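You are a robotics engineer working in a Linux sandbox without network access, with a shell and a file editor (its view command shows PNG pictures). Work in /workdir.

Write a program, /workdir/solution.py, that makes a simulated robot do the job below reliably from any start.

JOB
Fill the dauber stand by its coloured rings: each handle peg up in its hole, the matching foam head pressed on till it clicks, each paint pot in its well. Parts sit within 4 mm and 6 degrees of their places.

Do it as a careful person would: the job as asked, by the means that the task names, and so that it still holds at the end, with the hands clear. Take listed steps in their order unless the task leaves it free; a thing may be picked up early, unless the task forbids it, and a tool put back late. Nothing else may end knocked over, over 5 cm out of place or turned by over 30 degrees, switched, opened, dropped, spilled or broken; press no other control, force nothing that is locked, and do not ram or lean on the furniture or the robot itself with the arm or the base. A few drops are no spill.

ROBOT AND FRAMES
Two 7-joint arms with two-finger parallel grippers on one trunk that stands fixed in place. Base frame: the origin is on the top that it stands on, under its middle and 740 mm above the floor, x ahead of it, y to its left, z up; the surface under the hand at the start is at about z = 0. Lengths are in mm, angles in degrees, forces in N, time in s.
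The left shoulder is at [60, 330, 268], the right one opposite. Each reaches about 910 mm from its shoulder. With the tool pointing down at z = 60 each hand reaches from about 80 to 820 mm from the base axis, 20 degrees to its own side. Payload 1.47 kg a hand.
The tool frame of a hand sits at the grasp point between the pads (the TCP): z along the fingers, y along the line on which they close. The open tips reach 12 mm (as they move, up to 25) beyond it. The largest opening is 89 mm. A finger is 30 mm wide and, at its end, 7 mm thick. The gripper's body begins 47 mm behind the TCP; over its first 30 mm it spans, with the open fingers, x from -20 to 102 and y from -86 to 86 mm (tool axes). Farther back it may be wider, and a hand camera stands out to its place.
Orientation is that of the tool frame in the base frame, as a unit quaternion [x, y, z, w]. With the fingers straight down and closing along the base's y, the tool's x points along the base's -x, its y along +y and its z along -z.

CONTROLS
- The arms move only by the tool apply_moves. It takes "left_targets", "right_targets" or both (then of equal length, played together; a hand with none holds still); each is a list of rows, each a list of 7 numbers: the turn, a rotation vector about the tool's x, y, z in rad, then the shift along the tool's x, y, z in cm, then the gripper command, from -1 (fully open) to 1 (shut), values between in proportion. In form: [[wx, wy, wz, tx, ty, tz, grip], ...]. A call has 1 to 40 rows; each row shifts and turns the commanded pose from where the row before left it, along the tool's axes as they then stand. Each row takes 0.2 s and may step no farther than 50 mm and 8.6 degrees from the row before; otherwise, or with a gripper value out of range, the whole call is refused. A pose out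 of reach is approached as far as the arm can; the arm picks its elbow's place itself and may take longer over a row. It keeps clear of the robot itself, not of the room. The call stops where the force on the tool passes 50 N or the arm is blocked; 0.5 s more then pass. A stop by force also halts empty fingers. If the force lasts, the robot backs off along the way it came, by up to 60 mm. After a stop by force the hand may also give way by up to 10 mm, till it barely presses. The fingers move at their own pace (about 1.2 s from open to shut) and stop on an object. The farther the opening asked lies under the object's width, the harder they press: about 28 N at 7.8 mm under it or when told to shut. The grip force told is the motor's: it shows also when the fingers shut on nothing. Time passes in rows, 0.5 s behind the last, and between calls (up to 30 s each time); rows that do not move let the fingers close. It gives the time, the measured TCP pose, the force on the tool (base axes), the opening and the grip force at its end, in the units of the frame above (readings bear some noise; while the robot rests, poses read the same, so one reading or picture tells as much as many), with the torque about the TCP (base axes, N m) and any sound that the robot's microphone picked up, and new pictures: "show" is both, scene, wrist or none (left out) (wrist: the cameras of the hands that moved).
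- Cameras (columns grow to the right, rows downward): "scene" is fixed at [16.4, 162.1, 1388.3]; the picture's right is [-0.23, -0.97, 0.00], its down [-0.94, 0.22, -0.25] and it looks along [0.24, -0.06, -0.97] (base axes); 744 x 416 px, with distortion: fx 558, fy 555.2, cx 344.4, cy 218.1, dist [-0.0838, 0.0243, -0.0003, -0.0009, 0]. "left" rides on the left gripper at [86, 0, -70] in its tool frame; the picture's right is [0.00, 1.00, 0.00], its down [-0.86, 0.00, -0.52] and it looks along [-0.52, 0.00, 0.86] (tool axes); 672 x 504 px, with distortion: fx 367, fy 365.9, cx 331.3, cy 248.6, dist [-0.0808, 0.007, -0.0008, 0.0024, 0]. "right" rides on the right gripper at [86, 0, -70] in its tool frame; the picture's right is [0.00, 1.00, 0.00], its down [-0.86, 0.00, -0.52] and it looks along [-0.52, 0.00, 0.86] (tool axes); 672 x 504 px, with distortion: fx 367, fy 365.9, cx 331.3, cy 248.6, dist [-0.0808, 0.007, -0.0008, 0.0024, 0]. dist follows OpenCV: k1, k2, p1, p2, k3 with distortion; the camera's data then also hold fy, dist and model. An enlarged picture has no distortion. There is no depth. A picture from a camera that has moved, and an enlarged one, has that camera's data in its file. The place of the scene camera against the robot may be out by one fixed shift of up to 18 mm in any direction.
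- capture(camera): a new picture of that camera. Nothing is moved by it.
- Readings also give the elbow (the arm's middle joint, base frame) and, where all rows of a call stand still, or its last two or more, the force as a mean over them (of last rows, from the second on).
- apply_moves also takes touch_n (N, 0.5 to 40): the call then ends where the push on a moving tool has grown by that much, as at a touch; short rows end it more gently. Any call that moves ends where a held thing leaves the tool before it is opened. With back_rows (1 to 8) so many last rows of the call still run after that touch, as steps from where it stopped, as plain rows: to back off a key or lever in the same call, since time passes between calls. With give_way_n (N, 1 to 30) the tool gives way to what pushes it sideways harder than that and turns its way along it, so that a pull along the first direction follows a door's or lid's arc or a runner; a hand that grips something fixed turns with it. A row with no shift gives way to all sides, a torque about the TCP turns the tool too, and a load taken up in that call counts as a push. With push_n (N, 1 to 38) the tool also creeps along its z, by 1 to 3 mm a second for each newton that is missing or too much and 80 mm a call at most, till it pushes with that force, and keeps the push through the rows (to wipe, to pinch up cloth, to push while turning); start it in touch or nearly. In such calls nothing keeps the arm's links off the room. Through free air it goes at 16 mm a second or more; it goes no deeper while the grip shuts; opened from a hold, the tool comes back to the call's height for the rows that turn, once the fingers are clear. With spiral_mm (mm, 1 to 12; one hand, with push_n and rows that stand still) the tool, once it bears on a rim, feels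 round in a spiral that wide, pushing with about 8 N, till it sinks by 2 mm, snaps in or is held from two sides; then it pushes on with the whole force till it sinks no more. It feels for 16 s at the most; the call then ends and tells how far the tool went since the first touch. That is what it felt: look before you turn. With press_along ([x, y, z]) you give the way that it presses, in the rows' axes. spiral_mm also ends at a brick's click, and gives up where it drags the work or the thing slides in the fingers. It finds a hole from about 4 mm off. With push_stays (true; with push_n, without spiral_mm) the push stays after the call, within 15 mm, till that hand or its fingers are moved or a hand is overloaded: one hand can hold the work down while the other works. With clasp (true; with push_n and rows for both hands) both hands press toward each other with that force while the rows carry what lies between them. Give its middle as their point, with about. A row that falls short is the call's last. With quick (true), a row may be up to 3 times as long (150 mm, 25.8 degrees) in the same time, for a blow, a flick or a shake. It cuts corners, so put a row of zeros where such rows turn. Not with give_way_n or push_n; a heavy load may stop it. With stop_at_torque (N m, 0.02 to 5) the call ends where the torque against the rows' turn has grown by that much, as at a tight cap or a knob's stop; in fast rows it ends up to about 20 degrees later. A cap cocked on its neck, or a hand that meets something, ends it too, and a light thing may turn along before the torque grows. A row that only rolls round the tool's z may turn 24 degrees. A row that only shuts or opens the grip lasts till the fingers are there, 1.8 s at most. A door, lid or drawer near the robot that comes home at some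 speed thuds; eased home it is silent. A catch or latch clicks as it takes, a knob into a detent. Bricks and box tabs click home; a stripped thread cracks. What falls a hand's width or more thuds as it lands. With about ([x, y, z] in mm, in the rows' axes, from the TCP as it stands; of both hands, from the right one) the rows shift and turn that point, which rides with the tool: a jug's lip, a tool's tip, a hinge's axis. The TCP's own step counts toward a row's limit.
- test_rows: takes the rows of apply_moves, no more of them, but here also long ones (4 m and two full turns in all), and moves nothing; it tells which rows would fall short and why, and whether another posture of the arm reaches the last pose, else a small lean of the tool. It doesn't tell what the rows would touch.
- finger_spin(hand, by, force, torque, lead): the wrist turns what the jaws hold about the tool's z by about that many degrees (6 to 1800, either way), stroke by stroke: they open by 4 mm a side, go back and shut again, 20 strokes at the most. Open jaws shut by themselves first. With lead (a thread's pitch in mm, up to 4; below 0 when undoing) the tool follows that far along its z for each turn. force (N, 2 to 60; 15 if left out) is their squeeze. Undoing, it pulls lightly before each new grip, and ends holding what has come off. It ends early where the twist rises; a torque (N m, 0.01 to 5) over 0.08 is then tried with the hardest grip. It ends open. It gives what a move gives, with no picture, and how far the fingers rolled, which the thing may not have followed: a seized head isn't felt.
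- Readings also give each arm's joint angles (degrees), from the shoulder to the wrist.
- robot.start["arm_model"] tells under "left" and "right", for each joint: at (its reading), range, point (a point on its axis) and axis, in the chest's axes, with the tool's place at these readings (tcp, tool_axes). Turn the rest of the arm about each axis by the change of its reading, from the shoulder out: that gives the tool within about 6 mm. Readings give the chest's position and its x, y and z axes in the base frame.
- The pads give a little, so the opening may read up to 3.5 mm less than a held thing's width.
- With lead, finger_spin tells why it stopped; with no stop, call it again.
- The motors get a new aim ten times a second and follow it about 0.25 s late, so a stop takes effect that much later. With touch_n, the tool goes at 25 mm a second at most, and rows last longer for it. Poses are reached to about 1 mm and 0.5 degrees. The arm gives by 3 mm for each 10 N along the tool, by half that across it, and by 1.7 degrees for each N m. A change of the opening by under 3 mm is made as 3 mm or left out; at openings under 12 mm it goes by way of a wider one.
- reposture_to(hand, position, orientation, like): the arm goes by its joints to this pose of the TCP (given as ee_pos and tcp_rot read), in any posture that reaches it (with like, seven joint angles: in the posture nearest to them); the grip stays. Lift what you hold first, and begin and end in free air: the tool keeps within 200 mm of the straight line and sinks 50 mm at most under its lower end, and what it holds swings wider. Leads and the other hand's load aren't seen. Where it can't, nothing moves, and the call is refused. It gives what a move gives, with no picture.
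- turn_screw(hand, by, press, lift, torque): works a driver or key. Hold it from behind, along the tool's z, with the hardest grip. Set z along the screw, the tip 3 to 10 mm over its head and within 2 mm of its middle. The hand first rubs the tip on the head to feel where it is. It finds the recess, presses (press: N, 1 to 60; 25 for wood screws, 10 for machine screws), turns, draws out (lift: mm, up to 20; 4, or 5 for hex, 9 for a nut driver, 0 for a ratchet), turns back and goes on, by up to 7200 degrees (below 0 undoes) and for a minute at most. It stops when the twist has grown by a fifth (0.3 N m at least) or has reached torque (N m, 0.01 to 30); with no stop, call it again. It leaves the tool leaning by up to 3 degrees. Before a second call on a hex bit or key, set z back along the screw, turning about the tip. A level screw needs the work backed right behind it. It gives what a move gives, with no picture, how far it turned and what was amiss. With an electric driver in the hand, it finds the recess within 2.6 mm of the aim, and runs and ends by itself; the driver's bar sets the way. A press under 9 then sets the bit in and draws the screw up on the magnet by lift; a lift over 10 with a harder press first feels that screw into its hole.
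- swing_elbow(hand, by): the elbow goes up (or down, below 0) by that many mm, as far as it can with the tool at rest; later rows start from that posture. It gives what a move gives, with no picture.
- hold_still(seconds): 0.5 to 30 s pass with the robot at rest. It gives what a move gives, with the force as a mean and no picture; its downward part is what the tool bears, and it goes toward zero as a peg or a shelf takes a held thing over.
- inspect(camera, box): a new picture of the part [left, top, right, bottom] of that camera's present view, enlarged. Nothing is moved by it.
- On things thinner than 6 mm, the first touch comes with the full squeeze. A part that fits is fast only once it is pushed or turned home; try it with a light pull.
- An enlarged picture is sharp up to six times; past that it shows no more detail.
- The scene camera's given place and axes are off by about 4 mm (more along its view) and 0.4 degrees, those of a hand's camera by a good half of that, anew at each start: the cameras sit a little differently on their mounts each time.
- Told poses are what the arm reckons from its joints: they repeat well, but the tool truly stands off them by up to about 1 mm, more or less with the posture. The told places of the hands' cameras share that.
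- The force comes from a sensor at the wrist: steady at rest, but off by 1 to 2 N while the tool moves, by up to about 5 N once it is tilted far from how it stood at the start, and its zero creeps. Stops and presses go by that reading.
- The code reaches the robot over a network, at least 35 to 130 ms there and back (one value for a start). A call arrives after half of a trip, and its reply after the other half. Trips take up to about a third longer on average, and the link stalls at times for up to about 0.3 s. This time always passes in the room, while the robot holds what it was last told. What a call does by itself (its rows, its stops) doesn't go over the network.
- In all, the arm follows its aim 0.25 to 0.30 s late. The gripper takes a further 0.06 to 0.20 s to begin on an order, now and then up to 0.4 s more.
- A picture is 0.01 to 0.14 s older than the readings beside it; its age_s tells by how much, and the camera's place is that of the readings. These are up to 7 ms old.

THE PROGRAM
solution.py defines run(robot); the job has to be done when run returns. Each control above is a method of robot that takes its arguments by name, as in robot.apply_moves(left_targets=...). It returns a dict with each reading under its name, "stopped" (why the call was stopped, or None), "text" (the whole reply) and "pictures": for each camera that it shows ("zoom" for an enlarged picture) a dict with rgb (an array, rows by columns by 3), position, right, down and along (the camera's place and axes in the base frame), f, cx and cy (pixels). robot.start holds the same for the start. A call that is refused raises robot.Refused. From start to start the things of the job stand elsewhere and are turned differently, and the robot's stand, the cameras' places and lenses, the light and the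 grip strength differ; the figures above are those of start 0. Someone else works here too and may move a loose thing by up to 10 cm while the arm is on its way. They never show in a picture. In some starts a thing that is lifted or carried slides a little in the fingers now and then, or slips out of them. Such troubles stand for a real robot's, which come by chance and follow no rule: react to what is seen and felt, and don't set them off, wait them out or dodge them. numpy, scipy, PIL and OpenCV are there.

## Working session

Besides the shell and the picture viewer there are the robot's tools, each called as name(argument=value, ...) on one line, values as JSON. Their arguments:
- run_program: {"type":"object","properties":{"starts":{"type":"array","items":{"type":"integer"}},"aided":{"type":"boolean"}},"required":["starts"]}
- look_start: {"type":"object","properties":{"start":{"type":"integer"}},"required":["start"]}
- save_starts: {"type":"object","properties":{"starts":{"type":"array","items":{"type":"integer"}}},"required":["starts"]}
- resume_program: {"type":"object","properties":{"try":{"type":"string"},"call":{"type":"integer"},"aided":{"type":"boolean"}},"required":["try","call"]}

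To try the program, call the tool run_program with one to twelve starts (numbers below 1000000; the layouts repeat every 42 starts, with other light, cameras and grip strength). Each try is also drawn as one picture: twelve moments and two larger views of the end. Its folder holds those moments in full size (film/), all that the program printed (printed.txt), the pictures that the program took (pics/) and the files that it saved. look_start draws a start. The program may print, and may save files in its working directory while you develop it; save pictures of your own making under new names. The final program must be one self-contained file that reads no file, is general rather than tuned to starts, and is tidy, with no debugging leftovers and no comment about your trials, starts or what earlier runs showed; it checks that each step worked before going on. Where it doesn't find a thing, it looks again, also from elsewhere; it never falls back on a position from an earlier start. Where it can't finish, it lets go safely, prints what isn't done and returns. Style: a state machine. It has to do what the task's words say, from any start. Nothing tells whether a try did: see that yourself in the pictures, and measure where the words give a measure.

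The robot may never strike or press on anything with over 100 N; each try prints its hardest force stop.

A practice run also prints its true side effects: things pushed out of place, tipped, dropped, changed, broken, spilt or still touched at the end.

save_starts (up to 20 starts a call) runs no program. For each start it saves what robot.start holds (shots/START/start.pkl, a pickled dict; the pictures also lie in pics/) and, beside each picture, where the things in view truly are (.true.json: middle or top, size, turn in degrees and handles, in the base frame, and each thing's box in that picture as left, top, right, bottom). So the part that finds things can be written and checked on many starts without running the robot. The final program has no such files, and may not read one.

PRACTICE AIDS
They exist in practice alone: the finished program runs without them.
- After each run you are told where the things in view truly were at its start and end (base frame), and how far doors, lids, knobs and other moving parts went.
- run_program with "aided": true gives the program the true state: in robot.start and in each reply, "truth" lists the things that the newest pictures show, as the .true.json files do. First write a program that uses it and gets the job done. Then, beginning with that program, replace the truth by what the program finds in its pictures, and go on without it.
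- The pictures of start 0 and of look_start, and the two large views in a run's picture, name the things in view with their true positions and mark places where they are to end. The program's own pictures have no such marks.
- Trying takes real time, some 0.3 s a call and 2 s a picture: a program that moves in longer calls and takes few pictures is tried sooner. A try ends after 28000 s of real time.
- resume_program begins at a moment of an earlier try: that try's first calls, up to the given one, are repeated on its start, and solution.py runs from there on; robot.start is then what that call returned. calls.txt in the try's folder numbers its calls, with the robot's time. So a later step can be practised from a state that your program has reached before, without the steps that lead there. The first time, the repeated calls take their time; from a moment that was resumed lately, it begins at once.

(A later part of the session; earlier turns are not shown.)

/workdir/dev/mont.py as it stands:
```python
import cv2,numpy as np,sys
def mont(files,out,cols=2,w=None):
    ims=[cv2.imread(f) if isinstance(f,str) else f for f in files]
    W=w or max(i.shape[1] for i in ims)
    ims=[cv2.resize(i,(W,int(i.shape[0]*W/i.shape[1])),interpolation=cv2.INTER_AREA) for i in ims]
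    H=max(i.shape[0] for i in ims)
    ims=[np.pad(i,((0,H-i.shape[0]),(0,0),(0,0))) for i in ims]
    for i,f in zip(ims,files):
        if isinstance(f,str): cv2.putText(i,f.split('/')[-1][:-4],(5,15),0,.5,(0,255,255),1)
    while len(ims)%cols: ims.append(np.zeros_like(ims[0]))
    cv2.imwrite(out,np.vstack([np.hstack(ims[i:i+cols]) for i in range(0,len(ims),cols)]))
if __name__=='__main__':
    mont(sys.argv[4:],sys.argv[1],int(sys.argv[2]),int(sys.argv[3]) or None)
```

View /workdir/pics/a.png

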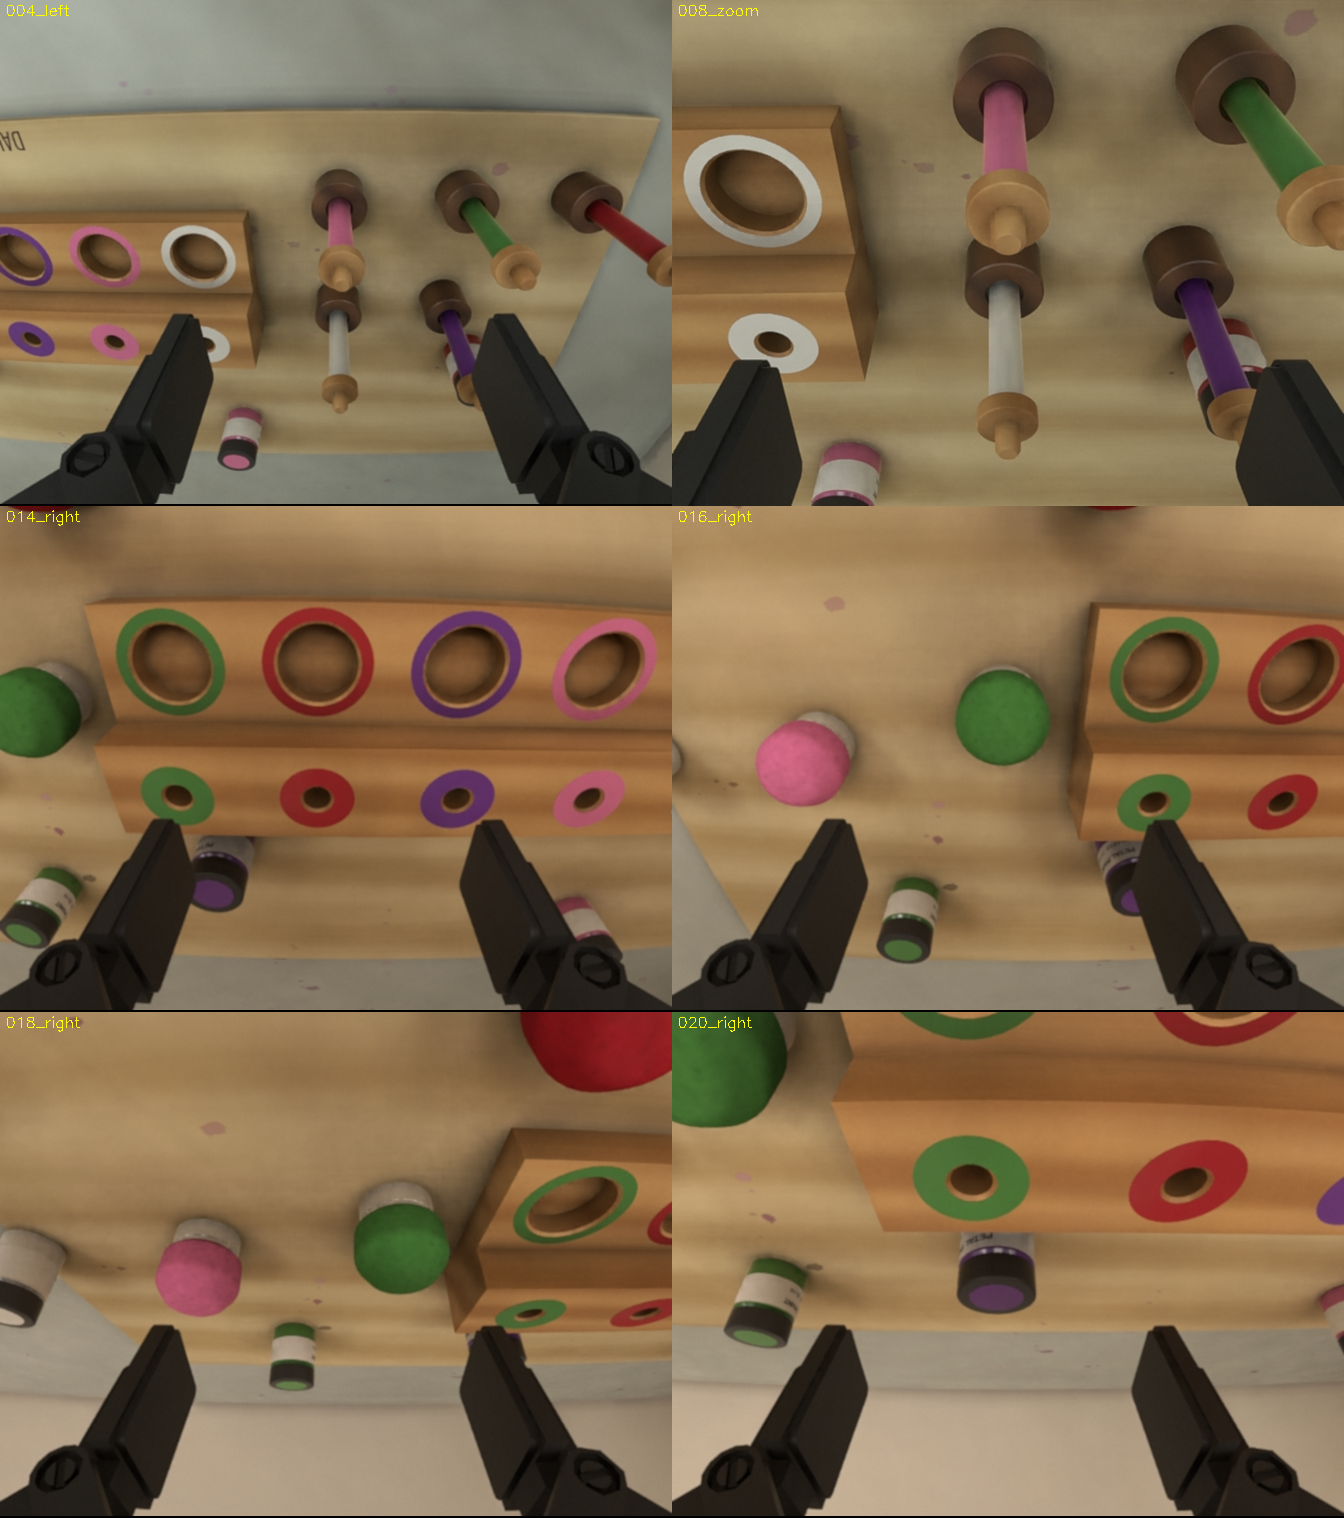

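```bash
cd /workdir; cat > dev/kin.py <<'E'
import numpy as np,pickle,cv2,json
from scipy.spatial.transform import Rotation as Rot
np.set_printoptions(precision=2,suppress=True,linewidth=200)
def fk(m,q):
    R=np.eye(3);t=np.zeros(3);P=[];A=[]
    for i in range(7):
        p=R@np.array(m['point'][i])+t;a=R@np.array(m['axis'][i]);a/=np.linalg.norm(a);P.append(p);A.append(a)
        D=Rot.from_rotvec(a*np.radians(q[i]-m['at'][i])).as_matrix()
        R=D@R;t=D@(t-p)+p
    c=np.array([0,0,268.])
    return np.array(P)+c,np.array(A),R@np.array(m['tcp'])+t+c,R@np.array(m['tool_axes']).T
def ray(c,u,v):
    K=np.array([[c['f'],0,c['cx']],[0,c.get('fy',c['f']),c['cy']],[0,0,1]])
    x,y=cv2.undistortPoints(np.array([[[u,v]]],float),K,np.array(c.get('dist',np.zeros(5)),float))[0,0]
    return np.array(c['right'])*x+np.array(c['down'])*y+np.array(c['along'])
def onz(c,u,v,z=0):
    d=ray(c,u,v);p=np.array(c['position']);return p+d*(z-p[2])/d[2]
if __name__=='__main__':
    s=pickle.load(open('shots/0/start.pkl','rb'))
    for h in ['left','right']:
        P,A,p,R=fk(s['arm_model'][h],np.zeros(7));print(h);print(np.hstack([P,A]));print(p,R)
    print(fk(s['arm_model']['left'],[45.2, -74.8, -36.1, 173.7, -41.1, 74.8, -137.6])[0])
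    for k,uv in [(0,(100,124)),(1,(33,72)),(3,(42,277)),(5,(24,252)),(12,(8,150)),(17,(68,302))]:
        s=pickle.load(open(f'shots/{k}/start.pkl','rb'));print(k,onz(s['pictures']['scene'],*uv))
    for k in range(42):
        s=pickle.load(open(f'shots/{k}/start.pkl','rb'));print(k,s['left_joint angles'],s['left_elbow'],s['right_joint angles'])
E
python3 dev/kin.py
```

```text
left
[[  60.    330.    268.      0.      0.     -1.  ]
 [  60.    330.    268.     -0.      1.      0.  ]
 [  60.01  329.98  561.02   -0.     -0.     -1.  ]
 [ 112.55  329.96  560.97    0.      1.      0.  ]
 [  35.    329.98  903.45    0.      0.     -1.  ]
 [  35.    329.98  903.45    0.      1.     -0.  ]
 [ -40.95  329.98 1000.4     0.      0.     -1.  ]]
[ -40.89  329.97 1150.2 ] [[-1. -0. -0.]
 [ 0. -1. -0.]
 [-0. -0.  1.]]
right
[[  60.   -330.    268.      0.      0.      1.  ]
 [  60.   -330.    268.     -0.      1.      0.  ]
 [  60.06 -329.99  561.05    0.     -0.      1.  ]
 [ 112.5  -329.96  561.01   -0.      1.     -0.  ]
 [  35.01 -329.99  903.56    0.      0.      1.  ]
 [  35.01 -329.99  903.56   -0.      1.     -0.  ]
 [ -40.95 -329.97 1000.5    -0.      0.      1.  ]]
[ -40.96 -329.98 1150.3 ] [[-1.  0. -0.]
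 [-0. -1.  0.]
 [-0.  0.  1.]]
[[  60.    330.    268.  ]
 [  60.    330.    268.  ]
 [-139.27  530.63  344.83]
 [-109.44  544.49  385.8 ]
 [ 181.32  347.61  388.18]
 [ 181.32  347.61  388.18]
 [ 249.51  297.39  298.76]]
0 [769.04 671.16   0.  ]
1 [789.09 779.     0.  ]
3 [764.89 667.31   0.  ]
5 [788.34 793.54   0.  ]
12 [746.94 593.92   0.  ]
17 [770.22 480.16   0.  ]
0 [69.2, -46.6, -36.7, 122.0, -26.0, 97.4, -141.5] [24.0, 513.2, 500.0] [25.7, 8.0, 14.1, 85.6, -1.9, 86.7, -140.0]
1 [-83.2, -36.5, -4.0, 133.3, -2.4, 83.1, 93.9] [40.9, 198.9, 534.9] [29.2, 9.3, 11.9, 94.0, -1.9, 76.9, -138.7]
2 [61.5, -27.0, -23.3, 120.9, -10.4, 84.4, -138.5] [35.1, 419.0, 551.1] [83.5, -17.0, -51.8, 121.9, -14.2, 69.4, -142.1]
3 [-55.2, -33.0, 46.9, 131.5, 24.5, 73.9, 159.5] [18.1, 202.0, 532.8] [37.4, -7.9, 3.6, 109.6, 0.5, 78.3, -139.2]
4 [61.7, -30.1, -24.6, 126.6, -12.1, 81.4, -138.1] [28.9, 433.0, 545.1] [61.7, -26.9, -24.0, 124.6, -10.7, 80.4, -138.2]
5 [-41.6, -24.0, 18.8, 121.4, 7.6, 81.4, 154.6] [16.1, 267.9, 556.1] [41.5, 19.2, 6.2, 82.4, -2.2, 78.5, -132.4]
6 [61.1, -23.6, -23.0, 123.0, -9.1, 79.0, -138.2] [42.7, 403.9, 556.1] [60.5, -25.5, -22.5, 121.7, -9.6, 82.2, -138.7]
7 [51.1, -26.9, -28.3, 129.6, -12.8, 75.0, -151.2] [22.0, 416.9, 550.1] [14.7, 1.8, 14.5, 103.5, -0.5, 74.8, -150.6]
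8 [80.2, -53.4, -41.4, 123.7, -32.6, 99.8, -133.7] [58.1, 544.0, 473.9] [37.0, -7.2, -8.0, 116.8, -1.1, 70.3, -150.6]
9 [-54.8, -33.6, 39.0, 131.8, 21.1, 76.5, 154.0] [13.0, 206.0, 534.9] [25.6, 6.9, 13.7, 92.0, -1.6, 81.3, -140.6]
10 [61.6, -28.5, -23.8, 123.0, -11.2, 83.5, -138.3] [32.1, 426.1, 547.9] [57.8, -25.7, -20.3, 118.2, -8.6, 86.1, -140.1]
11 [60.5, -20.2, -21.0, 113.3, -7.1, 85.8, -138.8] [49.0, 387.0, 559.9] [74.2, -41.9, -45.9, 132.8, -29.2, 80.5, -138.0]
12 [37.1, -24.4, -17.1, 130.3, -7.2, 73.3, -156.4] [8.8, 388.1, 556.0] [61.1, -21.5, -22.0, 117.7, -8.0, 82.5, -138.5]
13 [60.0, -19.6, -21.2, 121.9, -7.2, 76.5, -138.4] [50.1, 385.0, 560.2] [61.9, -38.1, -24.8, 125.9, -14.8, 89.5, -137.9]
14 [-75.2, -15.0, 3.2, 122.5, 0.9, 72.6, 107.6] [56.0, 304.9, 565.1] [42.7, 1.8, 4.6, 93.1, -0.1, 85.1, -132.8]
15 [-54.6, -46.5, 19.4, 142.0, 14.1, 83.0, 137.1] [-29.0, 174.9, 505.9] [43.6, 5.8, 6.8, 96.4, -0.7, 77.8, -129.5]
16 [46.7, -13.2, -7.7, 118.2, -1.8, 75.0, -140.3] [54.1, 346.9, 564.9] [71.1, -48.5, -39.5, 127.3, -28.4, 93.5, -139.3]
17 [48.0, -15.2, -9.5, 115.7, -2.5, 79.2, -140.7] [48.0, 355.8, 564.0] [65.4, -52.2, -34.1, 124.9, -27.0, 100.8, -142.6]
18 [-66.7, -16.6, 45.8, 121.8, 12.6, 70.3, 153.7] [74.9, 270.9, 558.9] [37.3, -11.7, 1.4, 113.1, 0.3, 78.5, -141.2]
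19 [52.0, -33.4, -17.9, 123.5, -9.7, 88.5, -142.9] [-0.9, 433.9, 540.1] [57.4, -22.9, -20.3, 125.7, -8.1, 75.9, -139.5]
20 [53.4, -24.2, -16.8, 118.6, -6.8, 84.7, -141.4] [27.9, 399.2, 555.8] [80.4, -33.2, -48.0, 124.3, -24.4, 80.3, -138.0]
21 [71.8, -27.7, -49.1, 121.4, -21.0, 78.4, -149.5] [64.0, 442.9, 543.1] [82.4, -24.7, -51.1, 124.6, -19.7, 72.5, -139.8]
22 [39.8, -12.5, -13.4, 120.4, -3.1, 71.8, -152.4] [57.1, 348.0, 564.9] [61.6, -21.7, -22.5, 118.6, -8.2, 81.6, -138.3]
23 [39.5, -12.1, -13.4, 123.3, -3.0, 68.5, -152.5] [58.9, 346.9, 565.2] [54.6, -10.7, -25.5, 117.2, -4.8, 72.6, -149.0]
24 [-53.8, -24.5, 14.4, 120.4, 6.0, 83.4, 138.7] [26.1, 262.0, 556.0] [32.2, 9.5, 8.9, 93.5, -1.5, 77.0, -138.8]
25 [60.6, -20.4, -21.4, 117.6, -7.4, 81.4, -138.4] [49.0, 387.9, 560.1] [78.1, -36.7, -46.7, 126.9, -26.2, 81.2, -138.0]
26 [38.8, -18.0, -15.2, 123.7, -4.9, 73.8, -154.3] [34.8, 367.1, 561.9] [59.3, -21.3, -20.3, 114.5, -7.3, 85.6, -139.3]
27 [28.5, -2.3, 3.3, 113.0, 0.3, 69.3, -148.2] [94.1, 308.1, 562.9] [72.5, -45.8, -42.3, 130.0, -29.0, 87.4, -138.6]
28 [69.7, -27.1, -41.2, 125.4, -17.9, 76.4, -143.9] [58.0, 433.8, 547.1] [61.1, -29.4, -23.1, 119.5, -11.1, 87.9, -138.9]
29 [40.2, -9.8, -12.5, 119.6, -2.3, 69.9, -151.5] [68.2, 337.9, 565.0] [62.8, -35.9, -24.9, 123.2, -14.3, 90.1, -137.8]
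30 [61.5, -28.1, -24.3, 126.0, -11.2, 80.1, -138.2] [33.1, 423.9, 549.0] [77.9, -35.8, -45.1, 122.8, -24.6, 84.6, -138.7]
31 [75.8, -43.2, -41.9, 123.0, -27.2, 91.7, -138.3] [50.9, 504.9, 508.1] [40.6, -7.4, -11.5, 116.3, -1.4, 71.0, -150.1]
32 [37.9, -19.7, -15.9, 129.1, -5.6, 69.9, -155.1] [27.9, 372.9, 560.9] [97.6, -33.5, -64.8, 120.5, -30.8, 77.4, -135.7]
33 [31.9, -8.1, 8.6, 116.4, 1.3, 71.5, -139.9] [64.0, 318.1, 564.9] [59.5, -39.9, -23.1, 125.0, -14.6, 92.5, -139.2]
34 [66.9, -27.9, -44.3, 118.8, -19.3, 82.3, -151.1] [53.0, 440.0, 545.1] [83.4, -17.2, -51.1, 119.9, -14.1, 71.7, -142.0]
35 [61.8, -33.4, -25.0, 127.5, -13.6, 83.5, -137.9] [22.0, 448.1, 539.0] [59.7, -24.9, -21.6, 119.7, -9.0, 83.7, -139.2]
36 [61.3, -23.4, -23.1, 124.1, -9.3, 77.6, -138.3] [43.0, 402.9, 556.1] [81.4, -31.4, -48.5, 122.8, -23.4, 80.1, -138.3]
37 [32.5, -6.4, 9.2, 108.9, 1.0, 77.4, -138.5] [71.1, 312.9, 564.9] [-90.1, -17.2, 29.2, 123.6, 8.8, 71.8, 115.3]
38 [39.3, -15.6, -14.4, 122.2, -4.0, 73.0, -153.5] [44.9, 358.9, 564.0] [81.6, -27.6, -49.7, 123.8, -21.4, 75.9, -139.2]
39 [61.4, -27.3, -24.0, 126.0, -11.0, 79.6, -138.1] [35.2, 421.1, 550.2] [81.9, -26.5, -50.2, 124.2, -20.9, 74.6, -139.4]
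40 [54.0, -18.6, -16.0, 120.3, -5.2, 77.6, -140.0] [45.2, 375.0, 561.9] [59.4, -29.3, -22.6, 124.7, -11.0, 82.9, -139.2]
41 [83.6, -36.6, -49.0, 123.2, -27.0, 83.4, -135.9] [82.9, 480.8, 524.1] [46.5, -8.7, -17.6, 117.1, -2.7, 71.3, -149.9]
```

```bash
cd /workdir; cat > dev/xlib.py <<'E'
import numpy as np, cv2, pickle, math
from scipy.spatial.transform import Rotation as Rot
np.set_printoptions(precision=2,suppress=True,linewidth=200)
DOWN=np.diag([-1.,1.,-1.])
def Rz(d): return Rot.from_euler('z',d,degrees=True).as_matrix()
def Ry(d): return Rot.from_euler('y',d,degrees=True).as_matrix()
def Rx(d): return Rot.from_euler('x',d,degrees=True).as_matrix()
def ori(yaw=0,pitch=0,roll=0): return Rz(yaw)@Ry(pitch)@Rx(roll)@DOWN
class X:
    def __init__(s,robot):
        s.r=robot; s.last=robot.start; s.g={'left':-1,'right':-1}; s.log=[]; s.moves=[]
        s.cmd={h:s.pose(h) for h in s.g}
    def pose(s,h): return np.array(s.last[h+'_ee_pos']),Rot.from_quat(s.last[h+'_tcp_rot']).as_matrix()
    def rows(s,h,p,R,step=45,ang=8,g=None,frm=None):
        p0,R0=frm or s.cmd[h]; p=np.array(p,float)
        if R is None: R=R0
        rv=Rot.from_matrix(R0.T@R).as_rotvec()
        n=max(1,math.ceil(np.linalg.norm(p-p0)/step),math.ceil(np.degrees(np.linalg.norm(rv))/ang))
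        out=[];Rc=R0
        for i in range(n):
            out.append([*(rv/n),*(Rc.T@(p-p0)/n/10),s.g[h] if g is None else g]); Rc=Rc@Rot.from_rotvec(rv/n).as_matrix()
        return [[float(x) for x in r] for r in out]
    def call(s,name,**k):
        try: r=getattr(s.r,name)(**k)
        except s.r.Refused as e:
            print('REFUSED',name,e); return None
        if 'left_ee_pos' in r: s.last=r
        return r
    def extra(s,r):
        return [l for l in r['text'].split('\n') if not l.startswith(('time','left_','right_','chest','left joints','right joints'))]
    def rep(s,h,p,R,r,tag='go'):
        q,Q=s.pose(h)
        print(f"t={r['time']} {tag}",h,np.array(p,float),'err',q-p,'ang %.2f'%(np.degrees(Rot.from_matrix(Q.T@R).magnitude())),'F',r[h+'_ft_force'],'w',r[h+'_width'],'J',r[h+'_joint angles'],s.extra(r) or '')
    def go(s,h,p,R=None,step=45,ang=8,still=0,**k):
        if R is None: R=s.cmd[h][1]
        q0=s.last[h+'_joint angles']; c0=s.cmd[h]
        rows=s.rows(h,p,R,step,ang)+[[0,0,0,0,0,0,s.g[h]]]*still
        while rows:
            r=s.call('apply_moves',**{h+'_targets':rows[:40]},**k); rows=rows[40:]
            if r is None or r['stopped']: break
        if r is None: return r
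        s.cmd[h]=s.pose(h) if r['stopped'] or 'push_n' in k else (np.array(p,float),R)
        s.moves.append((h,q0,c0,s.cmd[h],r[h+'_joint angles'],r['stopped']))
        s.rep(h,p,R,r); return r
    def by(s,h,d,**k): return s.go(h,s.cmd[h][0]+np.array(d,float),**k)
    def repo(s,h,p,R,like=None):
        k={} if like is None else {'like':list(map(float,like))}
        r=s.call('reposture_to',hand=h,position=list(map(float,p)),orientation=Rot.from_matrix(R).as_quat().tolist(),**k)
        if r is None: return r
        s.cmd[h]=(np.array(p,float),R); s.rep(h,p,R,r,'repo'); return r
    def grip(s,h,w,**k):
        s.g[h]=1-2*w/89
        r=s.call('apply_moves',**{h+'_targets':[[0,0,0,0,0,0,s.g[h]]]},**k)
        print(f"t={r['time']} grip",h,w,'->',r[h+'_width'],r[h+'_grip_force'],'F',r[h+'_ft_force'],'p',r[h+'_ee_pos'],s.extra(r) or '')
        return r
    def snap(s,cam,box=None):
        r=s.call('capture',camera=cam) if box is None else s.call('inspect',camera=cam,box=box)
        s.log.append((cam,r,{k:v for k,v in s.last.items() if k!='pictures'})); return r
    def truth(s,name):
        for t in s.last['truth'] if isinstance(s.last['truth'],list) else s.last['truth']['things']:
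            if t['name']==name: return t
    def save(s,n='log.pkl'): pickle.dump((s.log,s.moves),open(n,'wb'))
E
cat > dev/e2.py <<'E'
def run(robot):
    x=X(robot)
    x.repo('left',[300,330,250],ori(),[0,-40,0,140,0,80,-170])
    x.repo('left',[300,330,250],ori(),[0,-40,0,140,0,80,170])
    x.repo('left',[300,330,250],ori(180),[0,-40,0,140,0,80,0])
    x.repo('right',[350,-250,250],ori(180),[0,-40,0,140,0,80,0])
    rng=np.random.default_rng(0)
    for i in range(14):
        x.go('right',[rng.uniform(280,520),rng.uniform(-450,0),rng.uniform(150,300)],ori(180+rng.uniform(-60,60),rng.uniform(-20,20)),step=rng.choice([20,45]))
    x.by('right',[0,0,0],still=3)
    for d in [0.3,0.3,0.3,-0.3,-0.3,-0.3,1,-1]: x.by('right',[d,0,0])
    x.call('swing_elbow',hand='right',by=-50); print(x.last['right_joint angles'],x.last['right_elbow'],x.extra(x.last))
    x.call('swing_elbow',hand='right',by=100); print(x.last['right_joint angles'],x.last['right_elbow'],x.extra(x.last))
    # into the table / wall ?
    r=x.call('test_rows',right_targets=x.rows('right',[600,-400,-40],ori(180),step=4000,ang=700)); print(r['text'])
    r=x.call('test_rows',right_targets=x.rows('right',[500,-400,200],ori(180),step=4000,ang=700)); print(r)if 0 else print(r['text'],r.keys())
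    # look at left gripper with right camera
    x.repo('left',[420,130,200],ori(90),[30,-10,0,120,0,80,90])
    x.repo('right',[420,-200,200],ori(90,-55),None)
    x.snap('right')
    x.repo('left',[420,130,200],ori(180),[30,-10,0,120,0,80,0])
    x.snap('right')
    x.grip('left',20); x.snap('right'); x.snap('left')
    x.repo('right',[380,-50,250],ori(170,-35),None)
    x.snap('right')
    x.repo('right',[330,-130,350],ori(140,-20),None)
    x.snap('right'); x.snap('scene')
    x.save()
E
cat dev/xlib.py dev/e2.py > solution.py
```

```text
(no output)
```

run_program(starts=[5], aided=true)

```text
start 5: the program ran to its end; ended at 74 s after 44 calls; force stops 0; side effects: none; picture: runs/006_start5/film.png
truly, at the start (base frame, mm): white dauber handle middle [337.0, 398.0, 57.0], turned -90.0 degrees; white paint pot middle [337.0, -190.0, 32.0], turned -90.0 degrees; pink dauber handle middle [255.0, 398.0, 57.0], turned -90.0 degrees; pink paint pot middle [461.0, 311.0, 32.0], turned -32.0 degrees; purple dauber handle middle [337.0, 474.0, 57.0], turned -90.0 degrees; purple paint pot middle [419.0, -38.0, 32.0], turned -90.0 degrees; red dauber handle middle [255.0, 550.0, 57.0], turned -90.0 degrees; red paint pot middle [403.0, 527.0, 32.0], turned 15.0 degrees; green dauber handle middle [255.0, 474.0, 57.0], turned -90.0 degrees; green paint pot middle [398.0, -143.0, 32.0], turned 87.0 degrees; white foam head middle [116.0, -212.0, 21.0], turned -140.0 degrees; pink foam head middle [337.0, -114.0, 30.0], turned -90.0 degrees; purple foam head middle [218.0, -118.0, 30.0], turned 93.0 degrees; red foam head middle [128.0, -7.0, 21.0], turned -77.0 degrees; green foam head middle [337.0, -38.0, 30.0], turned -90.0 degrees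; dauber stand middle [318.0, 180.0, 29.0], turned -90.0 degrees
truly, at the end (base frame, mm): white dauber handle middle [337.0, 398.0, 57.0], turned -90.0 degrees; white paint pot middle [337.0, -190.0, 32.0], turned -90.0 degrees; pink dauber handle middle [255.0, 398.0, 57.0], turned -90.0 degrees; pink paint pot middle [461.0, 311.0, 32.0], turned -32.0 degrees; purple dauber handle middle [337.0, 474.0, 57.0], turned -90.0 degrees; purple paint pot middle [419.0, -38.0, 32.0], turned -90.0 degrees; red dauber handle middle [255.0, 550.0, 57.0], turned -90.0 degrees; red paint pot middle [403.0, 527.0, 32.0], turned 15.0 degrees; green dauber handle middle [255.0, 474.0, 57.0], turned -90.0 degrees; green paint pot middle [398.0, -143.0, 32.0], turned 87.0 degrees; white foam head middle [116.0, -212.0, 21.0], turned -140.0 degrees; pink foam head middle [337.0, -114.0, 30.0], turned -90.0 degrees; purple foam head middle [218.0, -118.0, 30.0], turned 93.0 degrees; red foam head middle [128.0, -7.0, 21.0], turned -77.0 degrees; green foam head middle [337.0, -38.0, 30.0], turned -90.0 degrees; dauber stand middle [318.0, 180.0, 29.0], turned -90.0 degrees
, -16.6, 48.5, 132.2, 8.8, 59.2, 89.3] 
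t=52.9 go right [385.69 -20.43 224.98] err [ 0.31 -0.97  0.32] ang 0.35 F [0.0, -0.1, -0.1] w 88.8 J [0.9, -7.6, 42.6, 124.3, 1.9, 58.6, 51.2] 
t=55.0 go right [385.69 -20.43 224.98] err [-0.59 -0.47  0.32] ang 0.26 F [-0.5, 0.1, -0.4] w 88.8 J [0.9, -7.8, 42.6, 124.5, 2.0, 58.4, 51.3] 
t=55.8 go right [385.99 -20.43 224.98] err [-0.19  0.43  0.12] ang 0.26 F [-0.2, -0.3, -0.5] w 88.8 J [0.9, -7.5, 42.7, 124.3, 1.8, 58.4, 51.5] 
t=56.6 go right [386.29 -20.43 224.98] err [-0.39  0.43  0.22] ang 0.26 F [-0.4, -0.1, -0.1] w 88.8 J [0.9, -7.6, 42.7, 124.3, 1.8, 58.4, 51.5] 
t=57.4 go right [386.59 -20.43 224.98] err [-0.69  0.43  0.22] ang 0.26 F [-0.5, -0.3, 0.0] w 88.8 J [0.9, -7.6, 42.7, 124.3, 1.8, 58.4, 51.5] 
t=58.2 go right [386.29 -20.43 224.98] err [-0.39  0.43  0.22] ang 0.26 F [-0.3, -0.4, -0.1] w 88.8 J [0.9, -7.6, 42.7, 124.3, 1.8, 58.4, 51.5] 
t=59.0 go right [385.99 -20.43 224.98] err [-0.09  0.43  0.22] ang 0.26 F [-0.1, -0.4, 0.0] w 88.8 J [0.9, -7.6, 42.7, 124.3, 1.8, 58.4, 51.5] 
t=59.8 go right [385.69 -20.43 224.98] err [0.21 0.43 0.22] ang 0.26 F [-0.4, -0.3, -0.2] w 88.8 J [0.9, -7.6, 42.7, 124.3, 1.8, 58.4, 51.5] 
t=60.6 go right [386.69 -20.43 224.98] err [-0.79  0.43  0.22] ang 0.26 F [-0.2, -0.1, -0.2] w 88.8 J [0.9, -7.6, 42.7, 124.3, 1.8, 58.4, 51.5] 
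t=61.4 go right [385.69 -20.43 224.98] err [0.21 0.43 0.22] ang 0.26 F [-0.2, -0.4, 0.0] w 88.8 J [0.9, -7.6, 42.7, 124.3, 1.8, 58.4, 51.5] 
[-41.9, -34.0, 75.4, 122.5, 32.7, 66.8, 27.6] [-20.1, -189.8, 518.1] []
[-2.9, -8.3, 46.2, 124.4, 2.8, 58.5, 50.7] [56.2, -292.1, 563.0] ['right hand out of reach, approached as far as the arm can: row 1']
every row is in reach
every row is in reach dict_keys(['stopped', 'text', 'every row is in reach', 'truth', 'pictures'])
REFUSED reposture_to it found no way there; nothing moved
t=66.6 repo right [ 420. -200.  200.] err [ 0.2 -0.3  0.2] ang 0.08 F [-0.4, -0.8, 0.0] w 88.8 J [2.9, -9.2, -10.7, 143.2, 57.6, 70.2, 49.3] 
t=68.4 repo left [420. 130. 200.] err [ 0.1 -0.3  0.2] ang 0.28 F [-0.1, 0.1, -0.3] w 88.8 J [13.2, -9.5, 15.4, 131.7, 2.8, 57.4, 26.8] 
t=70.3 grip left 20 -> 19.6 0.0 F [-0.2, 0.2, -0.3] p [420.1, 129.6, 200.1] 
t=72.2 repo right [380. -50. 250.] err [-0.4  0.8  0.6] ang 0.17 F [-0.7, 0.1, 0.5] w 88.8 J [21.6, 12.0, 8.0, 100.1, 20.1, 95.8, 36.8] 
t=73.7 repo right [ 330. -130.  350.] err [-0.6  0.  -0.2] ang 0.23 F [-0.2, -0.1, -0.2] w 88.8 J [21.5, -21.9, 1.5, 119.1, 18.4, 92.0, 62.1]
```

```bash
cd /workdir; R=$(ls -d runs/*start5|tail -1); cat $R/printed.txt; ls $R/pics
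```

```text
t=7.1 repo left [300. 330. 250.] err [-0.3  0.1  0. ] ang 0.23 F [0.0, -0.1, -0.1] w 88.8 J [16.8, -50.6, -12.6, 152.2, -9.9, 77.9, -169.0] 
t=14.5 repo left [300. 330. 250.] err [-0.4 -0.1  0.3] ang 0.20 F [-0.3, 0.0, -0.1] w 88.8 J [-15.0, -50.2, 11.3, 152.1, 8.8, 77.8, 170.5] 
t=18.5 repo left [300. 330. 250.] err [ 0.  -0.3 -0.2] ang 0.20 F [0.1, 0.3, -0.4] w 88.8 J [12.0, -49.9, -8.9, 152.3, -7.1, 77.3, 7.9] 
t=22.1 repo right [ 350. -250.  250.] err [ 0.  -0.7  0.1] ang 0.11 F [0.1, 0.1, 0.0] w 88.8 J [3.2, -35.4, 10.0, 144.4, 6.3, 70.7, 9.3] 
t=24.3 go right [ 432.87 -328.6   156.15] err [-0.47  0.4  -0.55] ang 0.31 F [-0.3, 0.3, -0.2] w 88.8 J [-19.5, -18.3, 24.6, 148.9, -4.8, 42.3, 65.8] 
t=27.7 go right [ 425.59 -121.73  231.54] err [0.11 0.43 0.66] ang 0.37 F [-0.3, 0.1, 0.3] w 88.8 J [18.4, -17.5, 8.4, 137.3, 10.8, 49.2, -31.9] 
t=30.1 go right [280.66 -64.17 155.04] err [ 0.04 -0.13  0.86] ang 0.23 F [-0.4, 0.1, 0.2] w 88.8 J [21.6, -10.0, 25.3, 137.5, 9.3, 64.0, 13.7] 
t=32.9 go right [ 409.95 -315.13  213.4 ] err [ 0.25 -0.27 -0.2 ] ang 0.35 F [-0.3, 0.2, 0.0] w 88.8 J [-6.6, -14.8, 1.4, 134.0, 13.1, 70.9, 46.1] 
t=34.9 go right [ 440.95 -158.76  242.31] err [0.45 0.06 0.49] ang 0.29 F [-0.3, -0.2, 0.1] w 88.8 J [4.9, -22.5, 23.2, 140.3, -5.9, 45.8, 45.0] 
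t=36.5 go right [ 444.53 -157.29  253.27] err [ 0.47 -0.01  0.23] ang 0.13 F [-0.3, -0.1, -0.5] w 88.8 J [4.6, -0.1, 15.2, 111.4, 8.0, 81.2, 31.0] 
t=38.1 go right [ 453.16 -213.59  196.54] err [0.84 0.49 0.26] ang 0.43 F [-0.2, -0.5, 0.0] w 88.8 J [3.9, -19.1, 14.3, 145.8, -0.5, 38.4, 20.0] 
t=39.5 go right [ 365.87 -192.81  198.28] err [-0.07 -0.19  0.22] ang 0.30 F [-0.2, 0.1, 0.0] w 88.8 J [10.1, -19.9, 12.1, 140.3, 5.9, 65.4, 7.1] 
t=41.7 go right [373.99 -49.38 184.07] err [-0.19  0.28  0.43] ang 0.30 F [-0.3, 0.1, -0.1] w 88.8 J [17.2, 6.0, 21.9, 116.1, 4.9, 73.9, 22.3] 
t=44.1 go right [ 468.9  -342.28  281.47] err [ 0.3  -0.42 -0.47] ang 0.25 F [-0.5, -0.2, 0.0] w 88.8 J [-5.5, -9.7, 0.8, 117.9, 5.3, 76.2, 46.7] 
t=45.7 go right [ 316.07 -247.35  269.45] err [-0.27  0.05 -0.25] ang 0.41 F [-0.6, 0.1, -0.2] w 88.8 J [2.5, -30.2, 4.2, 136.9, 13.0, 87.4, 35.7] 
t=48.1 go right [ 327.64 -409.16  237.05] err [ 0.56 -0.14 -0.35] ang 0.36 F [0.2, -0.4, 0.3] w 88.8 J [-6.8, -46.1, -7.6, 154.4, -7.3, 65.2, 14.4] 
t=51.2 go right [327.88 -26.05 204.77] err [-0.28 -1.25  0.53] ang 0.56 F [-0.2, -0.1, 0.0] w 88.8 J [-0.7, -16.6, 48.5, 132.2, 8.8, 59.2, 89.3] 
t=52.9 go right [385.69 -20.43 224.98] err [ 0.31 -0.97  0.32] ang 0.35 F [0.0, -0.1, -0.1] w 88.8 J [0.9, -7.6, 42.6, 124.3, 1.9, 58.6, 51.2] 
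t=55.0 go right [385.69 -20.43 224.98] err [-0.59 -0.47  0.32] ang 0.26 F [-0.5, 0.1, -0.4] w 88.8 J [0.9, -7.8, 42.6, 124.5, 2.0, 58.4, 51.3] 
t=55.8 go right [385.99 -20.43 224.98] err [-0.19  0.43  0.12] ang 0.26 F [-0.2, -0.3, -0.5] w 88.8 J [0.9, -7.5, 42.7, 124.3, 1.8, 58.4, 51.5] 
t=56.6 go right [386.29 -20.43 224.98] err [-0.39  0.43  0.22] ang 0.26 F [-0.4, -0.1, -0.1] w 88.8 J [0.9, -7.6, 42.7, 124.3, 1.8, 58.4, 51.5] 
t=57.4 go right [386.59 -20.43 224.98] err [-0.69  0.43  0.22] ang 0.26 F [-0.5, -0.3, 0.0] w 88.8 J [0.9, -7.6, 42.7, 124.3, 1.8, 58.4, 51.5] 
t=58.2 go right [386.29 -20.43 224.98] err [-0.39  0.43  0.22] ang 0.26 F [-0.3, -0.4, -0.1] w 88.8 J [0.9, -7.6, 42.7, 124.3, 1.8, 58.4, 51.5] 
t=59.0 go right [385.99 -20.43 224.98] err [-0.09  0.43  0.22] ang 0.26 F [-0.1, -0.4, 0.0] w 88.8 J [0.9, -7.6, 42.7, 124.3, 1.8, 58.4, 51.5] 
t=59.8 go right [385.69 -20.43 224.98] err [0.21 0.43 0.22] ang 0.26 F [-0.4, -0.3, -0.2] w 88.8 J [0.9, -7.6, 42.7, 124.3, 1.8, 58.4, 51.5] 
t=60.6 go right [386.69 -20.43 224.98] err [-0.79  0.43  0.22] ang 0.26 F [-0.2, -0.1, -0.2] w 88.8 J [0.9, -7.6, 42.7, 124.3, 1.8, 58.4, 51.5] 
t=61.4 go right [385.69 -20.43 224.98] err [0.21 0.43 0.22] ang 0.26 F [-0.2, -0.4, 0.0] w 88.8 J [0.9, -7.6, 42.7, 124.3, 1.8, 58.4, 51.5] 
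[-41.9, -34.0, 75.4, 122.5, 32.7, 66.8, 27.6] [-20.1, -189.8, 518.1] []
[-2.9, -8.3, 46.2, 124.4, 2.8, 58.5, 50.7] [56.2, -292.1, 563.0] ['right hand out of reach, approached as far as the arm can: row 1']
every row is in reach
every row is in reach dict_keys(['stopped', 'text', 'every row is in reach', 'truth', 'pictures'])
REFUSED reposture_to it found no way there; nothing moved
t=66.6 repo right [ 420. -200.  200.] err [ 0.2 -0.3  0.2] ang 0.08 F [-0.4, -0.8, 0.0] w 88.8 J [2.9, -9.2, -10.7, 143.2, 57.6, 70.2, 49.3] 
t=68.4 repo left [420. 130. 200.] err [ 0.1 -0.3  0.2] ang 0.28 F [-0.1, 0.1, -0.3] w 88.8 J [13.2, -9.5, 15.4, 131.7, 2.8, 57.4, 26.8] 
t=70.3 grip left 20 -> 19.6 0.0 F [-0.2, 0.2, -0.3] p [420.1, 129.6, 200.1] 
t=72.2 repo right [380. -50. 250.] err [-0.4  0.8  0.6] ang 0.17 F [-0.7, 0.1, 0.5] w 88.8 J [21.6, 12.0, 8.0, 100.1, 20.1, 95.8, 36.8] 
t=73.7 repo right [ 330. -130.  350.] err [-0.6  0.  -0.2] ang 0.23 F [-0.2, -0.1, -0.2] w 88.8 J [21.5, -21.9, 1.5, 119.1, 18.4, 92.0, 62.1] 
000_left.json
000_left.png
000_right.json
000_right.png
000_scene.json
000_scene.png
044_right.json
044_right.png
047_right.json
047_right.png
049_right.json
049_right.png
050_left.json
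050_left.png
052_right.json
052_right.png
055_right.json
055_right.png
056_scene.json
056_scene.png
```

```bash
cd /workdir; P=runs/006_start5/pics; python3 dev/mont.py pics/a.png 2 0 $P/047_right.png $P/049_right.png $P/050_left.png $P/052_right.png $P/055_right.png $P/056_scene.png
cat > dev/t1.py <<'E'
from kin import *
s=pickle.load(open('shots/5/start.pkl','rb'))
log,moves=pickle.load(open('runs/006_start5/log.pkl','rb'))
def step(m,q,p,R,W=None,k=0,qn=None):
    for it in range(4):
        P,A,t,T=fk(m,q)
        J=np.vstack([np.cross(A,t-P).T/300,A.T])
        e=np.r_[(p-t)/300,Rot.from_matrix(R@T.T).as_rotvec()]
        q=q+np.degrees(np.linalg.pinv(J)@e)
    return q
for h,q0,c0,c1,q1,st in moves[:14]:
    m=s['arm_model'][h];q=np.array(q0);rv=Rot.from_matrix(c0[1].T@c1[1]).as_rotvec()
    for a in np.linspace(0,1,21): q=step(m,q,c0[0]+a*(c1[0]-c0[0]),c0[1]@Rot.from_rotvec(a*rv).as_matrix())
    print(q-q1, fk(m,q1)[2]-c1[0])
E
PYTHONPATH=dev python3 dev/t1.py
```

```text
Traceback (most recent call last):
  File "/workdir/dev/t1.py", line 1, in <module>
    from kin import *
  File "/workdir/dev/kin.py", line 1, in <module>
    import numpy as np,pickle,cv2,json
ModuleNotFoundError: No module named 'cv2'
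```

View /workdir/pics/a.png

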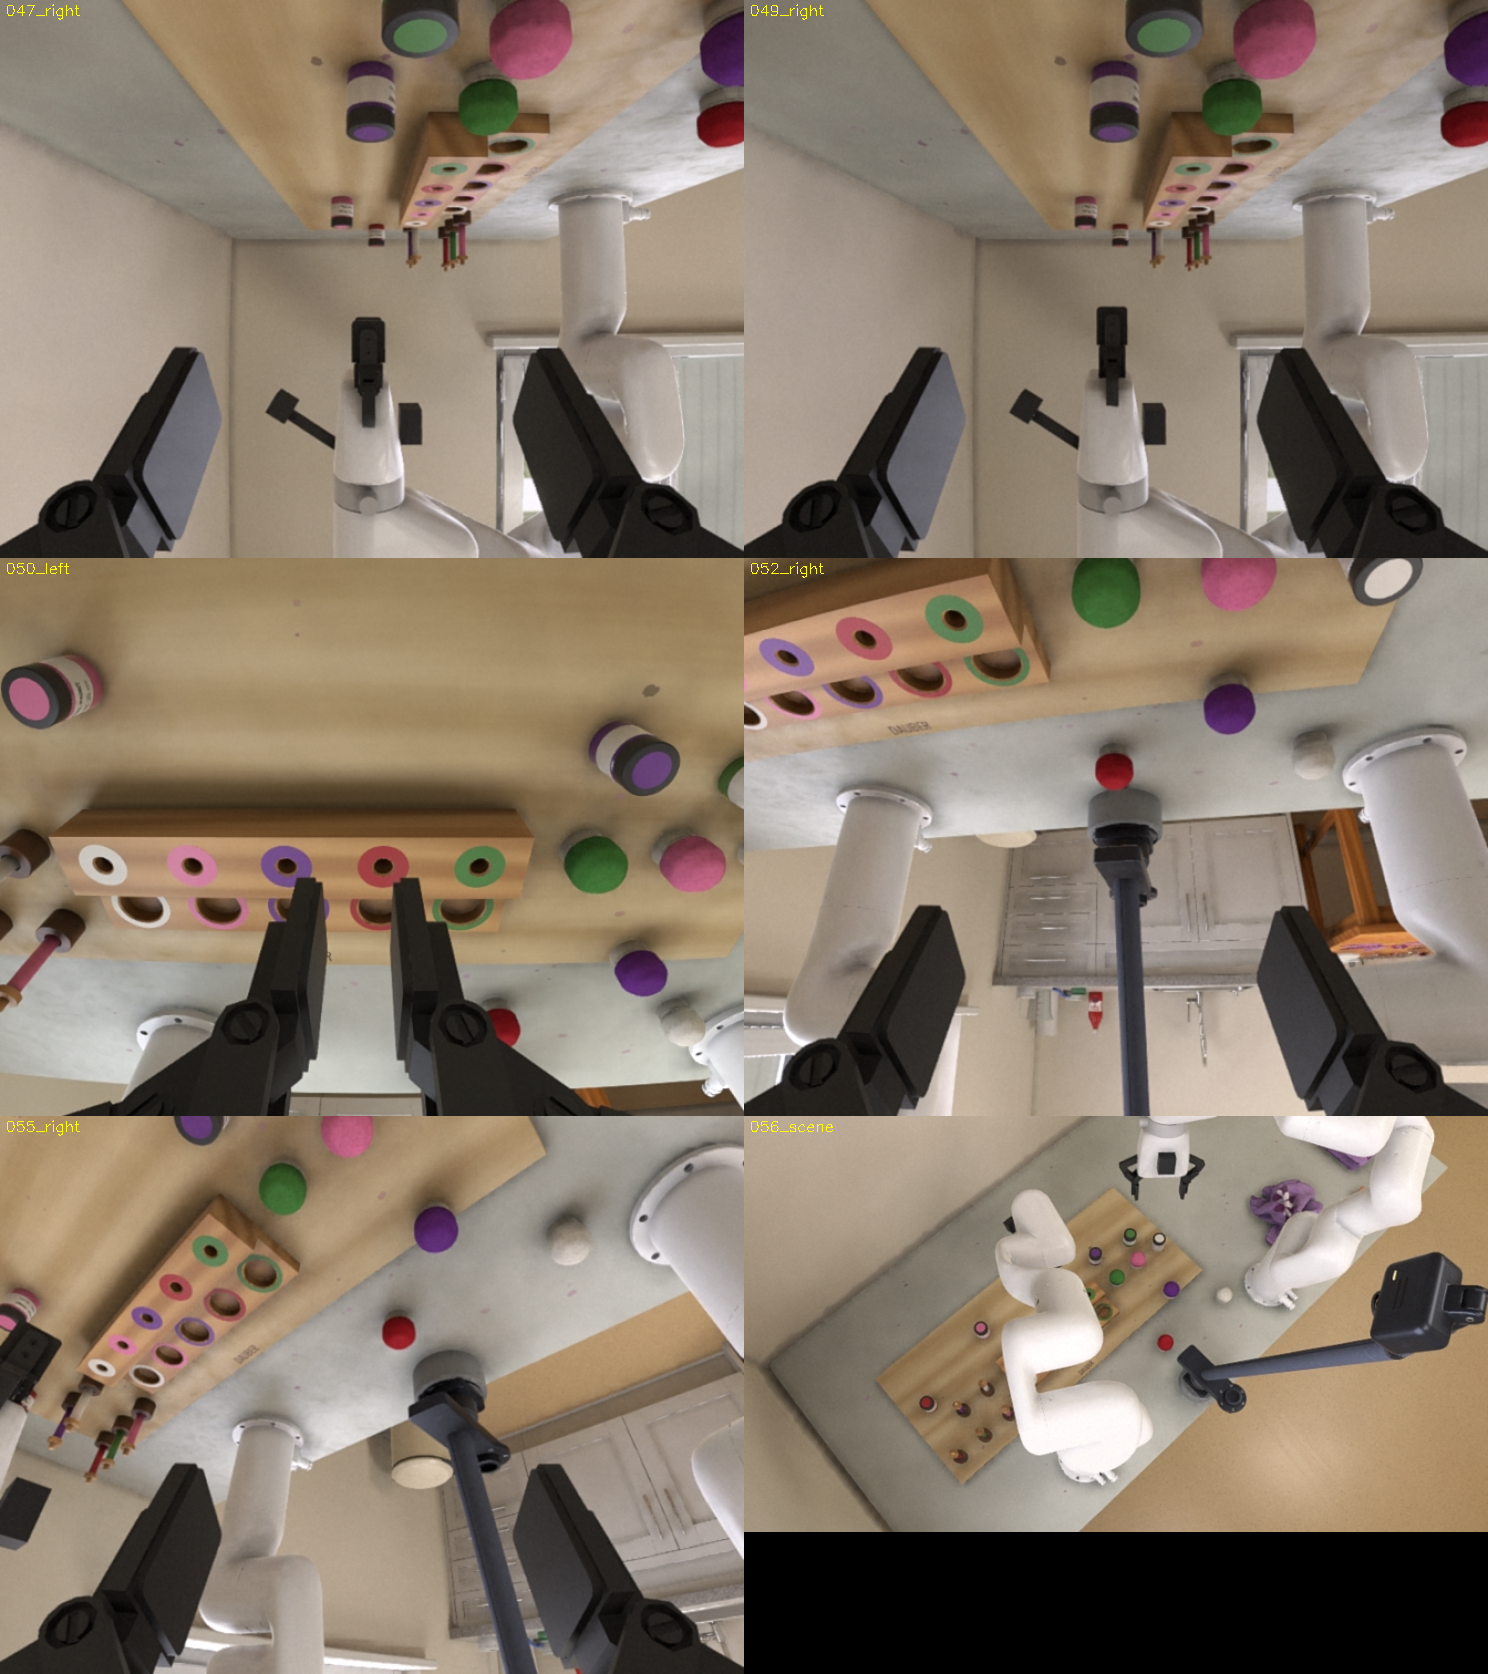

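```bash
cd /workdir; cp dev/t1.py dev/t1b.py; python3 dev/t1.py; cat > dev/ortho.py <<'E'
from kin import *
import sys
def project(c,P):
    P=np.asarray(P,float)-np.array(c['position']);z=P@np.array(c['along']);x=P@np.array(c['right'])/z;y=P@np.array(c['down'])/z
    k1,k2,p1,p2,k3=c.get('dist',[0]*5);r2=x*x+y*y;g=1+k1*r2+k2*r2*r2
    return np.stack([c['f']*(x*g+2*p1*x*y+p2*(r2+2*x*x))+c['cx'],c.get('fy',c['f'])*(y*g+p1*(r2+2*y*y)+2*p2*x*y)+c['cy']],-1)
def load(f):
    c=json.load(open(f+'.json'));c['bgr']=cv2.imread(f+'.png');return c
def ortho(c,o,a,b,ra,rb,s=3,grid=20):
    A,B=np.meshgrid(np.arange(ra[0],ra[1],1/s),np.arange(rb[0],rb[1],1/s))
    uv=project(c,np.array(o)+A[...,None]*np.array(a)+B[...,None]*np.array(b)).astype(np.float32)
    im=cv2.remap(c['bgr'],uv[...,0],uv[...,1],cv2.INTER_CUBIC);ov=im.copy()
    if grid:
        for v in range(-2000,2000,grid):
            x=int((v-ra[0])*s);y=int((v-rb[0])*s)
            if 0<=x<im.shape[1]: cv2.line(ov,(x,0),(x,im.shape[0]),(255,255,0),1);cv2.putText(im,str(v),(x+2,12),0,.35,(0,0,255),1)
            if 0<=y<im.shape[0]: cv2.line(ov,(0,y),(im.shape[1],y),(255,255,0),1);cv2.putText(im,str(v),(2,y-2),0,.35,(0,0,255),1)
    return cv2.addWeighted(im,.8,ov,.2,0)
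if __name__=='__main__':
    P='runs/006_start5/pics/'
    a=ortho(load(P+'049_right'),[420,130,200],[1,0,0],[0,0,-1],(-100,120),(-220,40),2.5)
    b=ortho(load(P+'055_right'),[0,0,0],[1,0,0],[0,0,-1],(-130,130),(-220,40),2.5)
    d=ortho(load(P+'052_right'),[0,0,0],[0,1,0],[0,0,-1],(-100,100),(-220,40),2.5)
    cv2.imwrite('pics/a.png',np.hstack([a,b,d]))
E
python3 dev/ortho.py
```

```text
[-0.34 -0.15  0.41  0.05 -0.27 -0.16  0.24] [-0.57  0.48 -0.67]
[-0.6  -0.17  0.63  0.29  0.03 -0.29  0.04] [0.2  0.51 0.76]
[-0.08  0.3   0.14 -0.12 -0.1   0.06 -0.01] [ 0.23 -0.15  1.02]
[-0.06 -0.05  0.22  0.03 -0.25 -0.13  0.08] [-0.2   0.14  0.04]
[ 0.01 -0.15  0.05  0.31 -0.17 -0.31  0.36] [0.34 0.33 0.78]
[-0.45 -0.21  0.39  0.29  0.09 -0.2  -0.06] [0.5  0.34 0.35]
[-0.03 -0.37  0.1   0.53 -0.26 -0.53  0.35] [0.8  0.56 0.43]
[-0.06  0.28  0.23 -0.17 -0.13  0.18  0.35] [ 0.33 -0.47  0.74]
[-0.2  -0.22  0.08  0.25 -0.07 -0.35  0.11] [-1.04  0.79 -0.03]
[-0.03 -0.09  0.18  0.06 -0.08  0.05  0.28] [ 0.52 -0.83 -0.16]
[ 0.13  0.14 -0.16 -0.11  0.    0.19  0.31] [ 0.29  0.   -0.15]
[ 0.24 -0.46 -0.02  0.25 -0.37 -0.11  0.46] [ 0.29 -0.16 -0.49]
[-0.53  0.57  0.84 -0.42 -0.73  0.26  0.86] [ 0.12 -0.96  1.14]
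[-0.68 -0.19  0.81  0.16 -0.1  -0.31  0.38] [-0.   -0.58  0.19]
```

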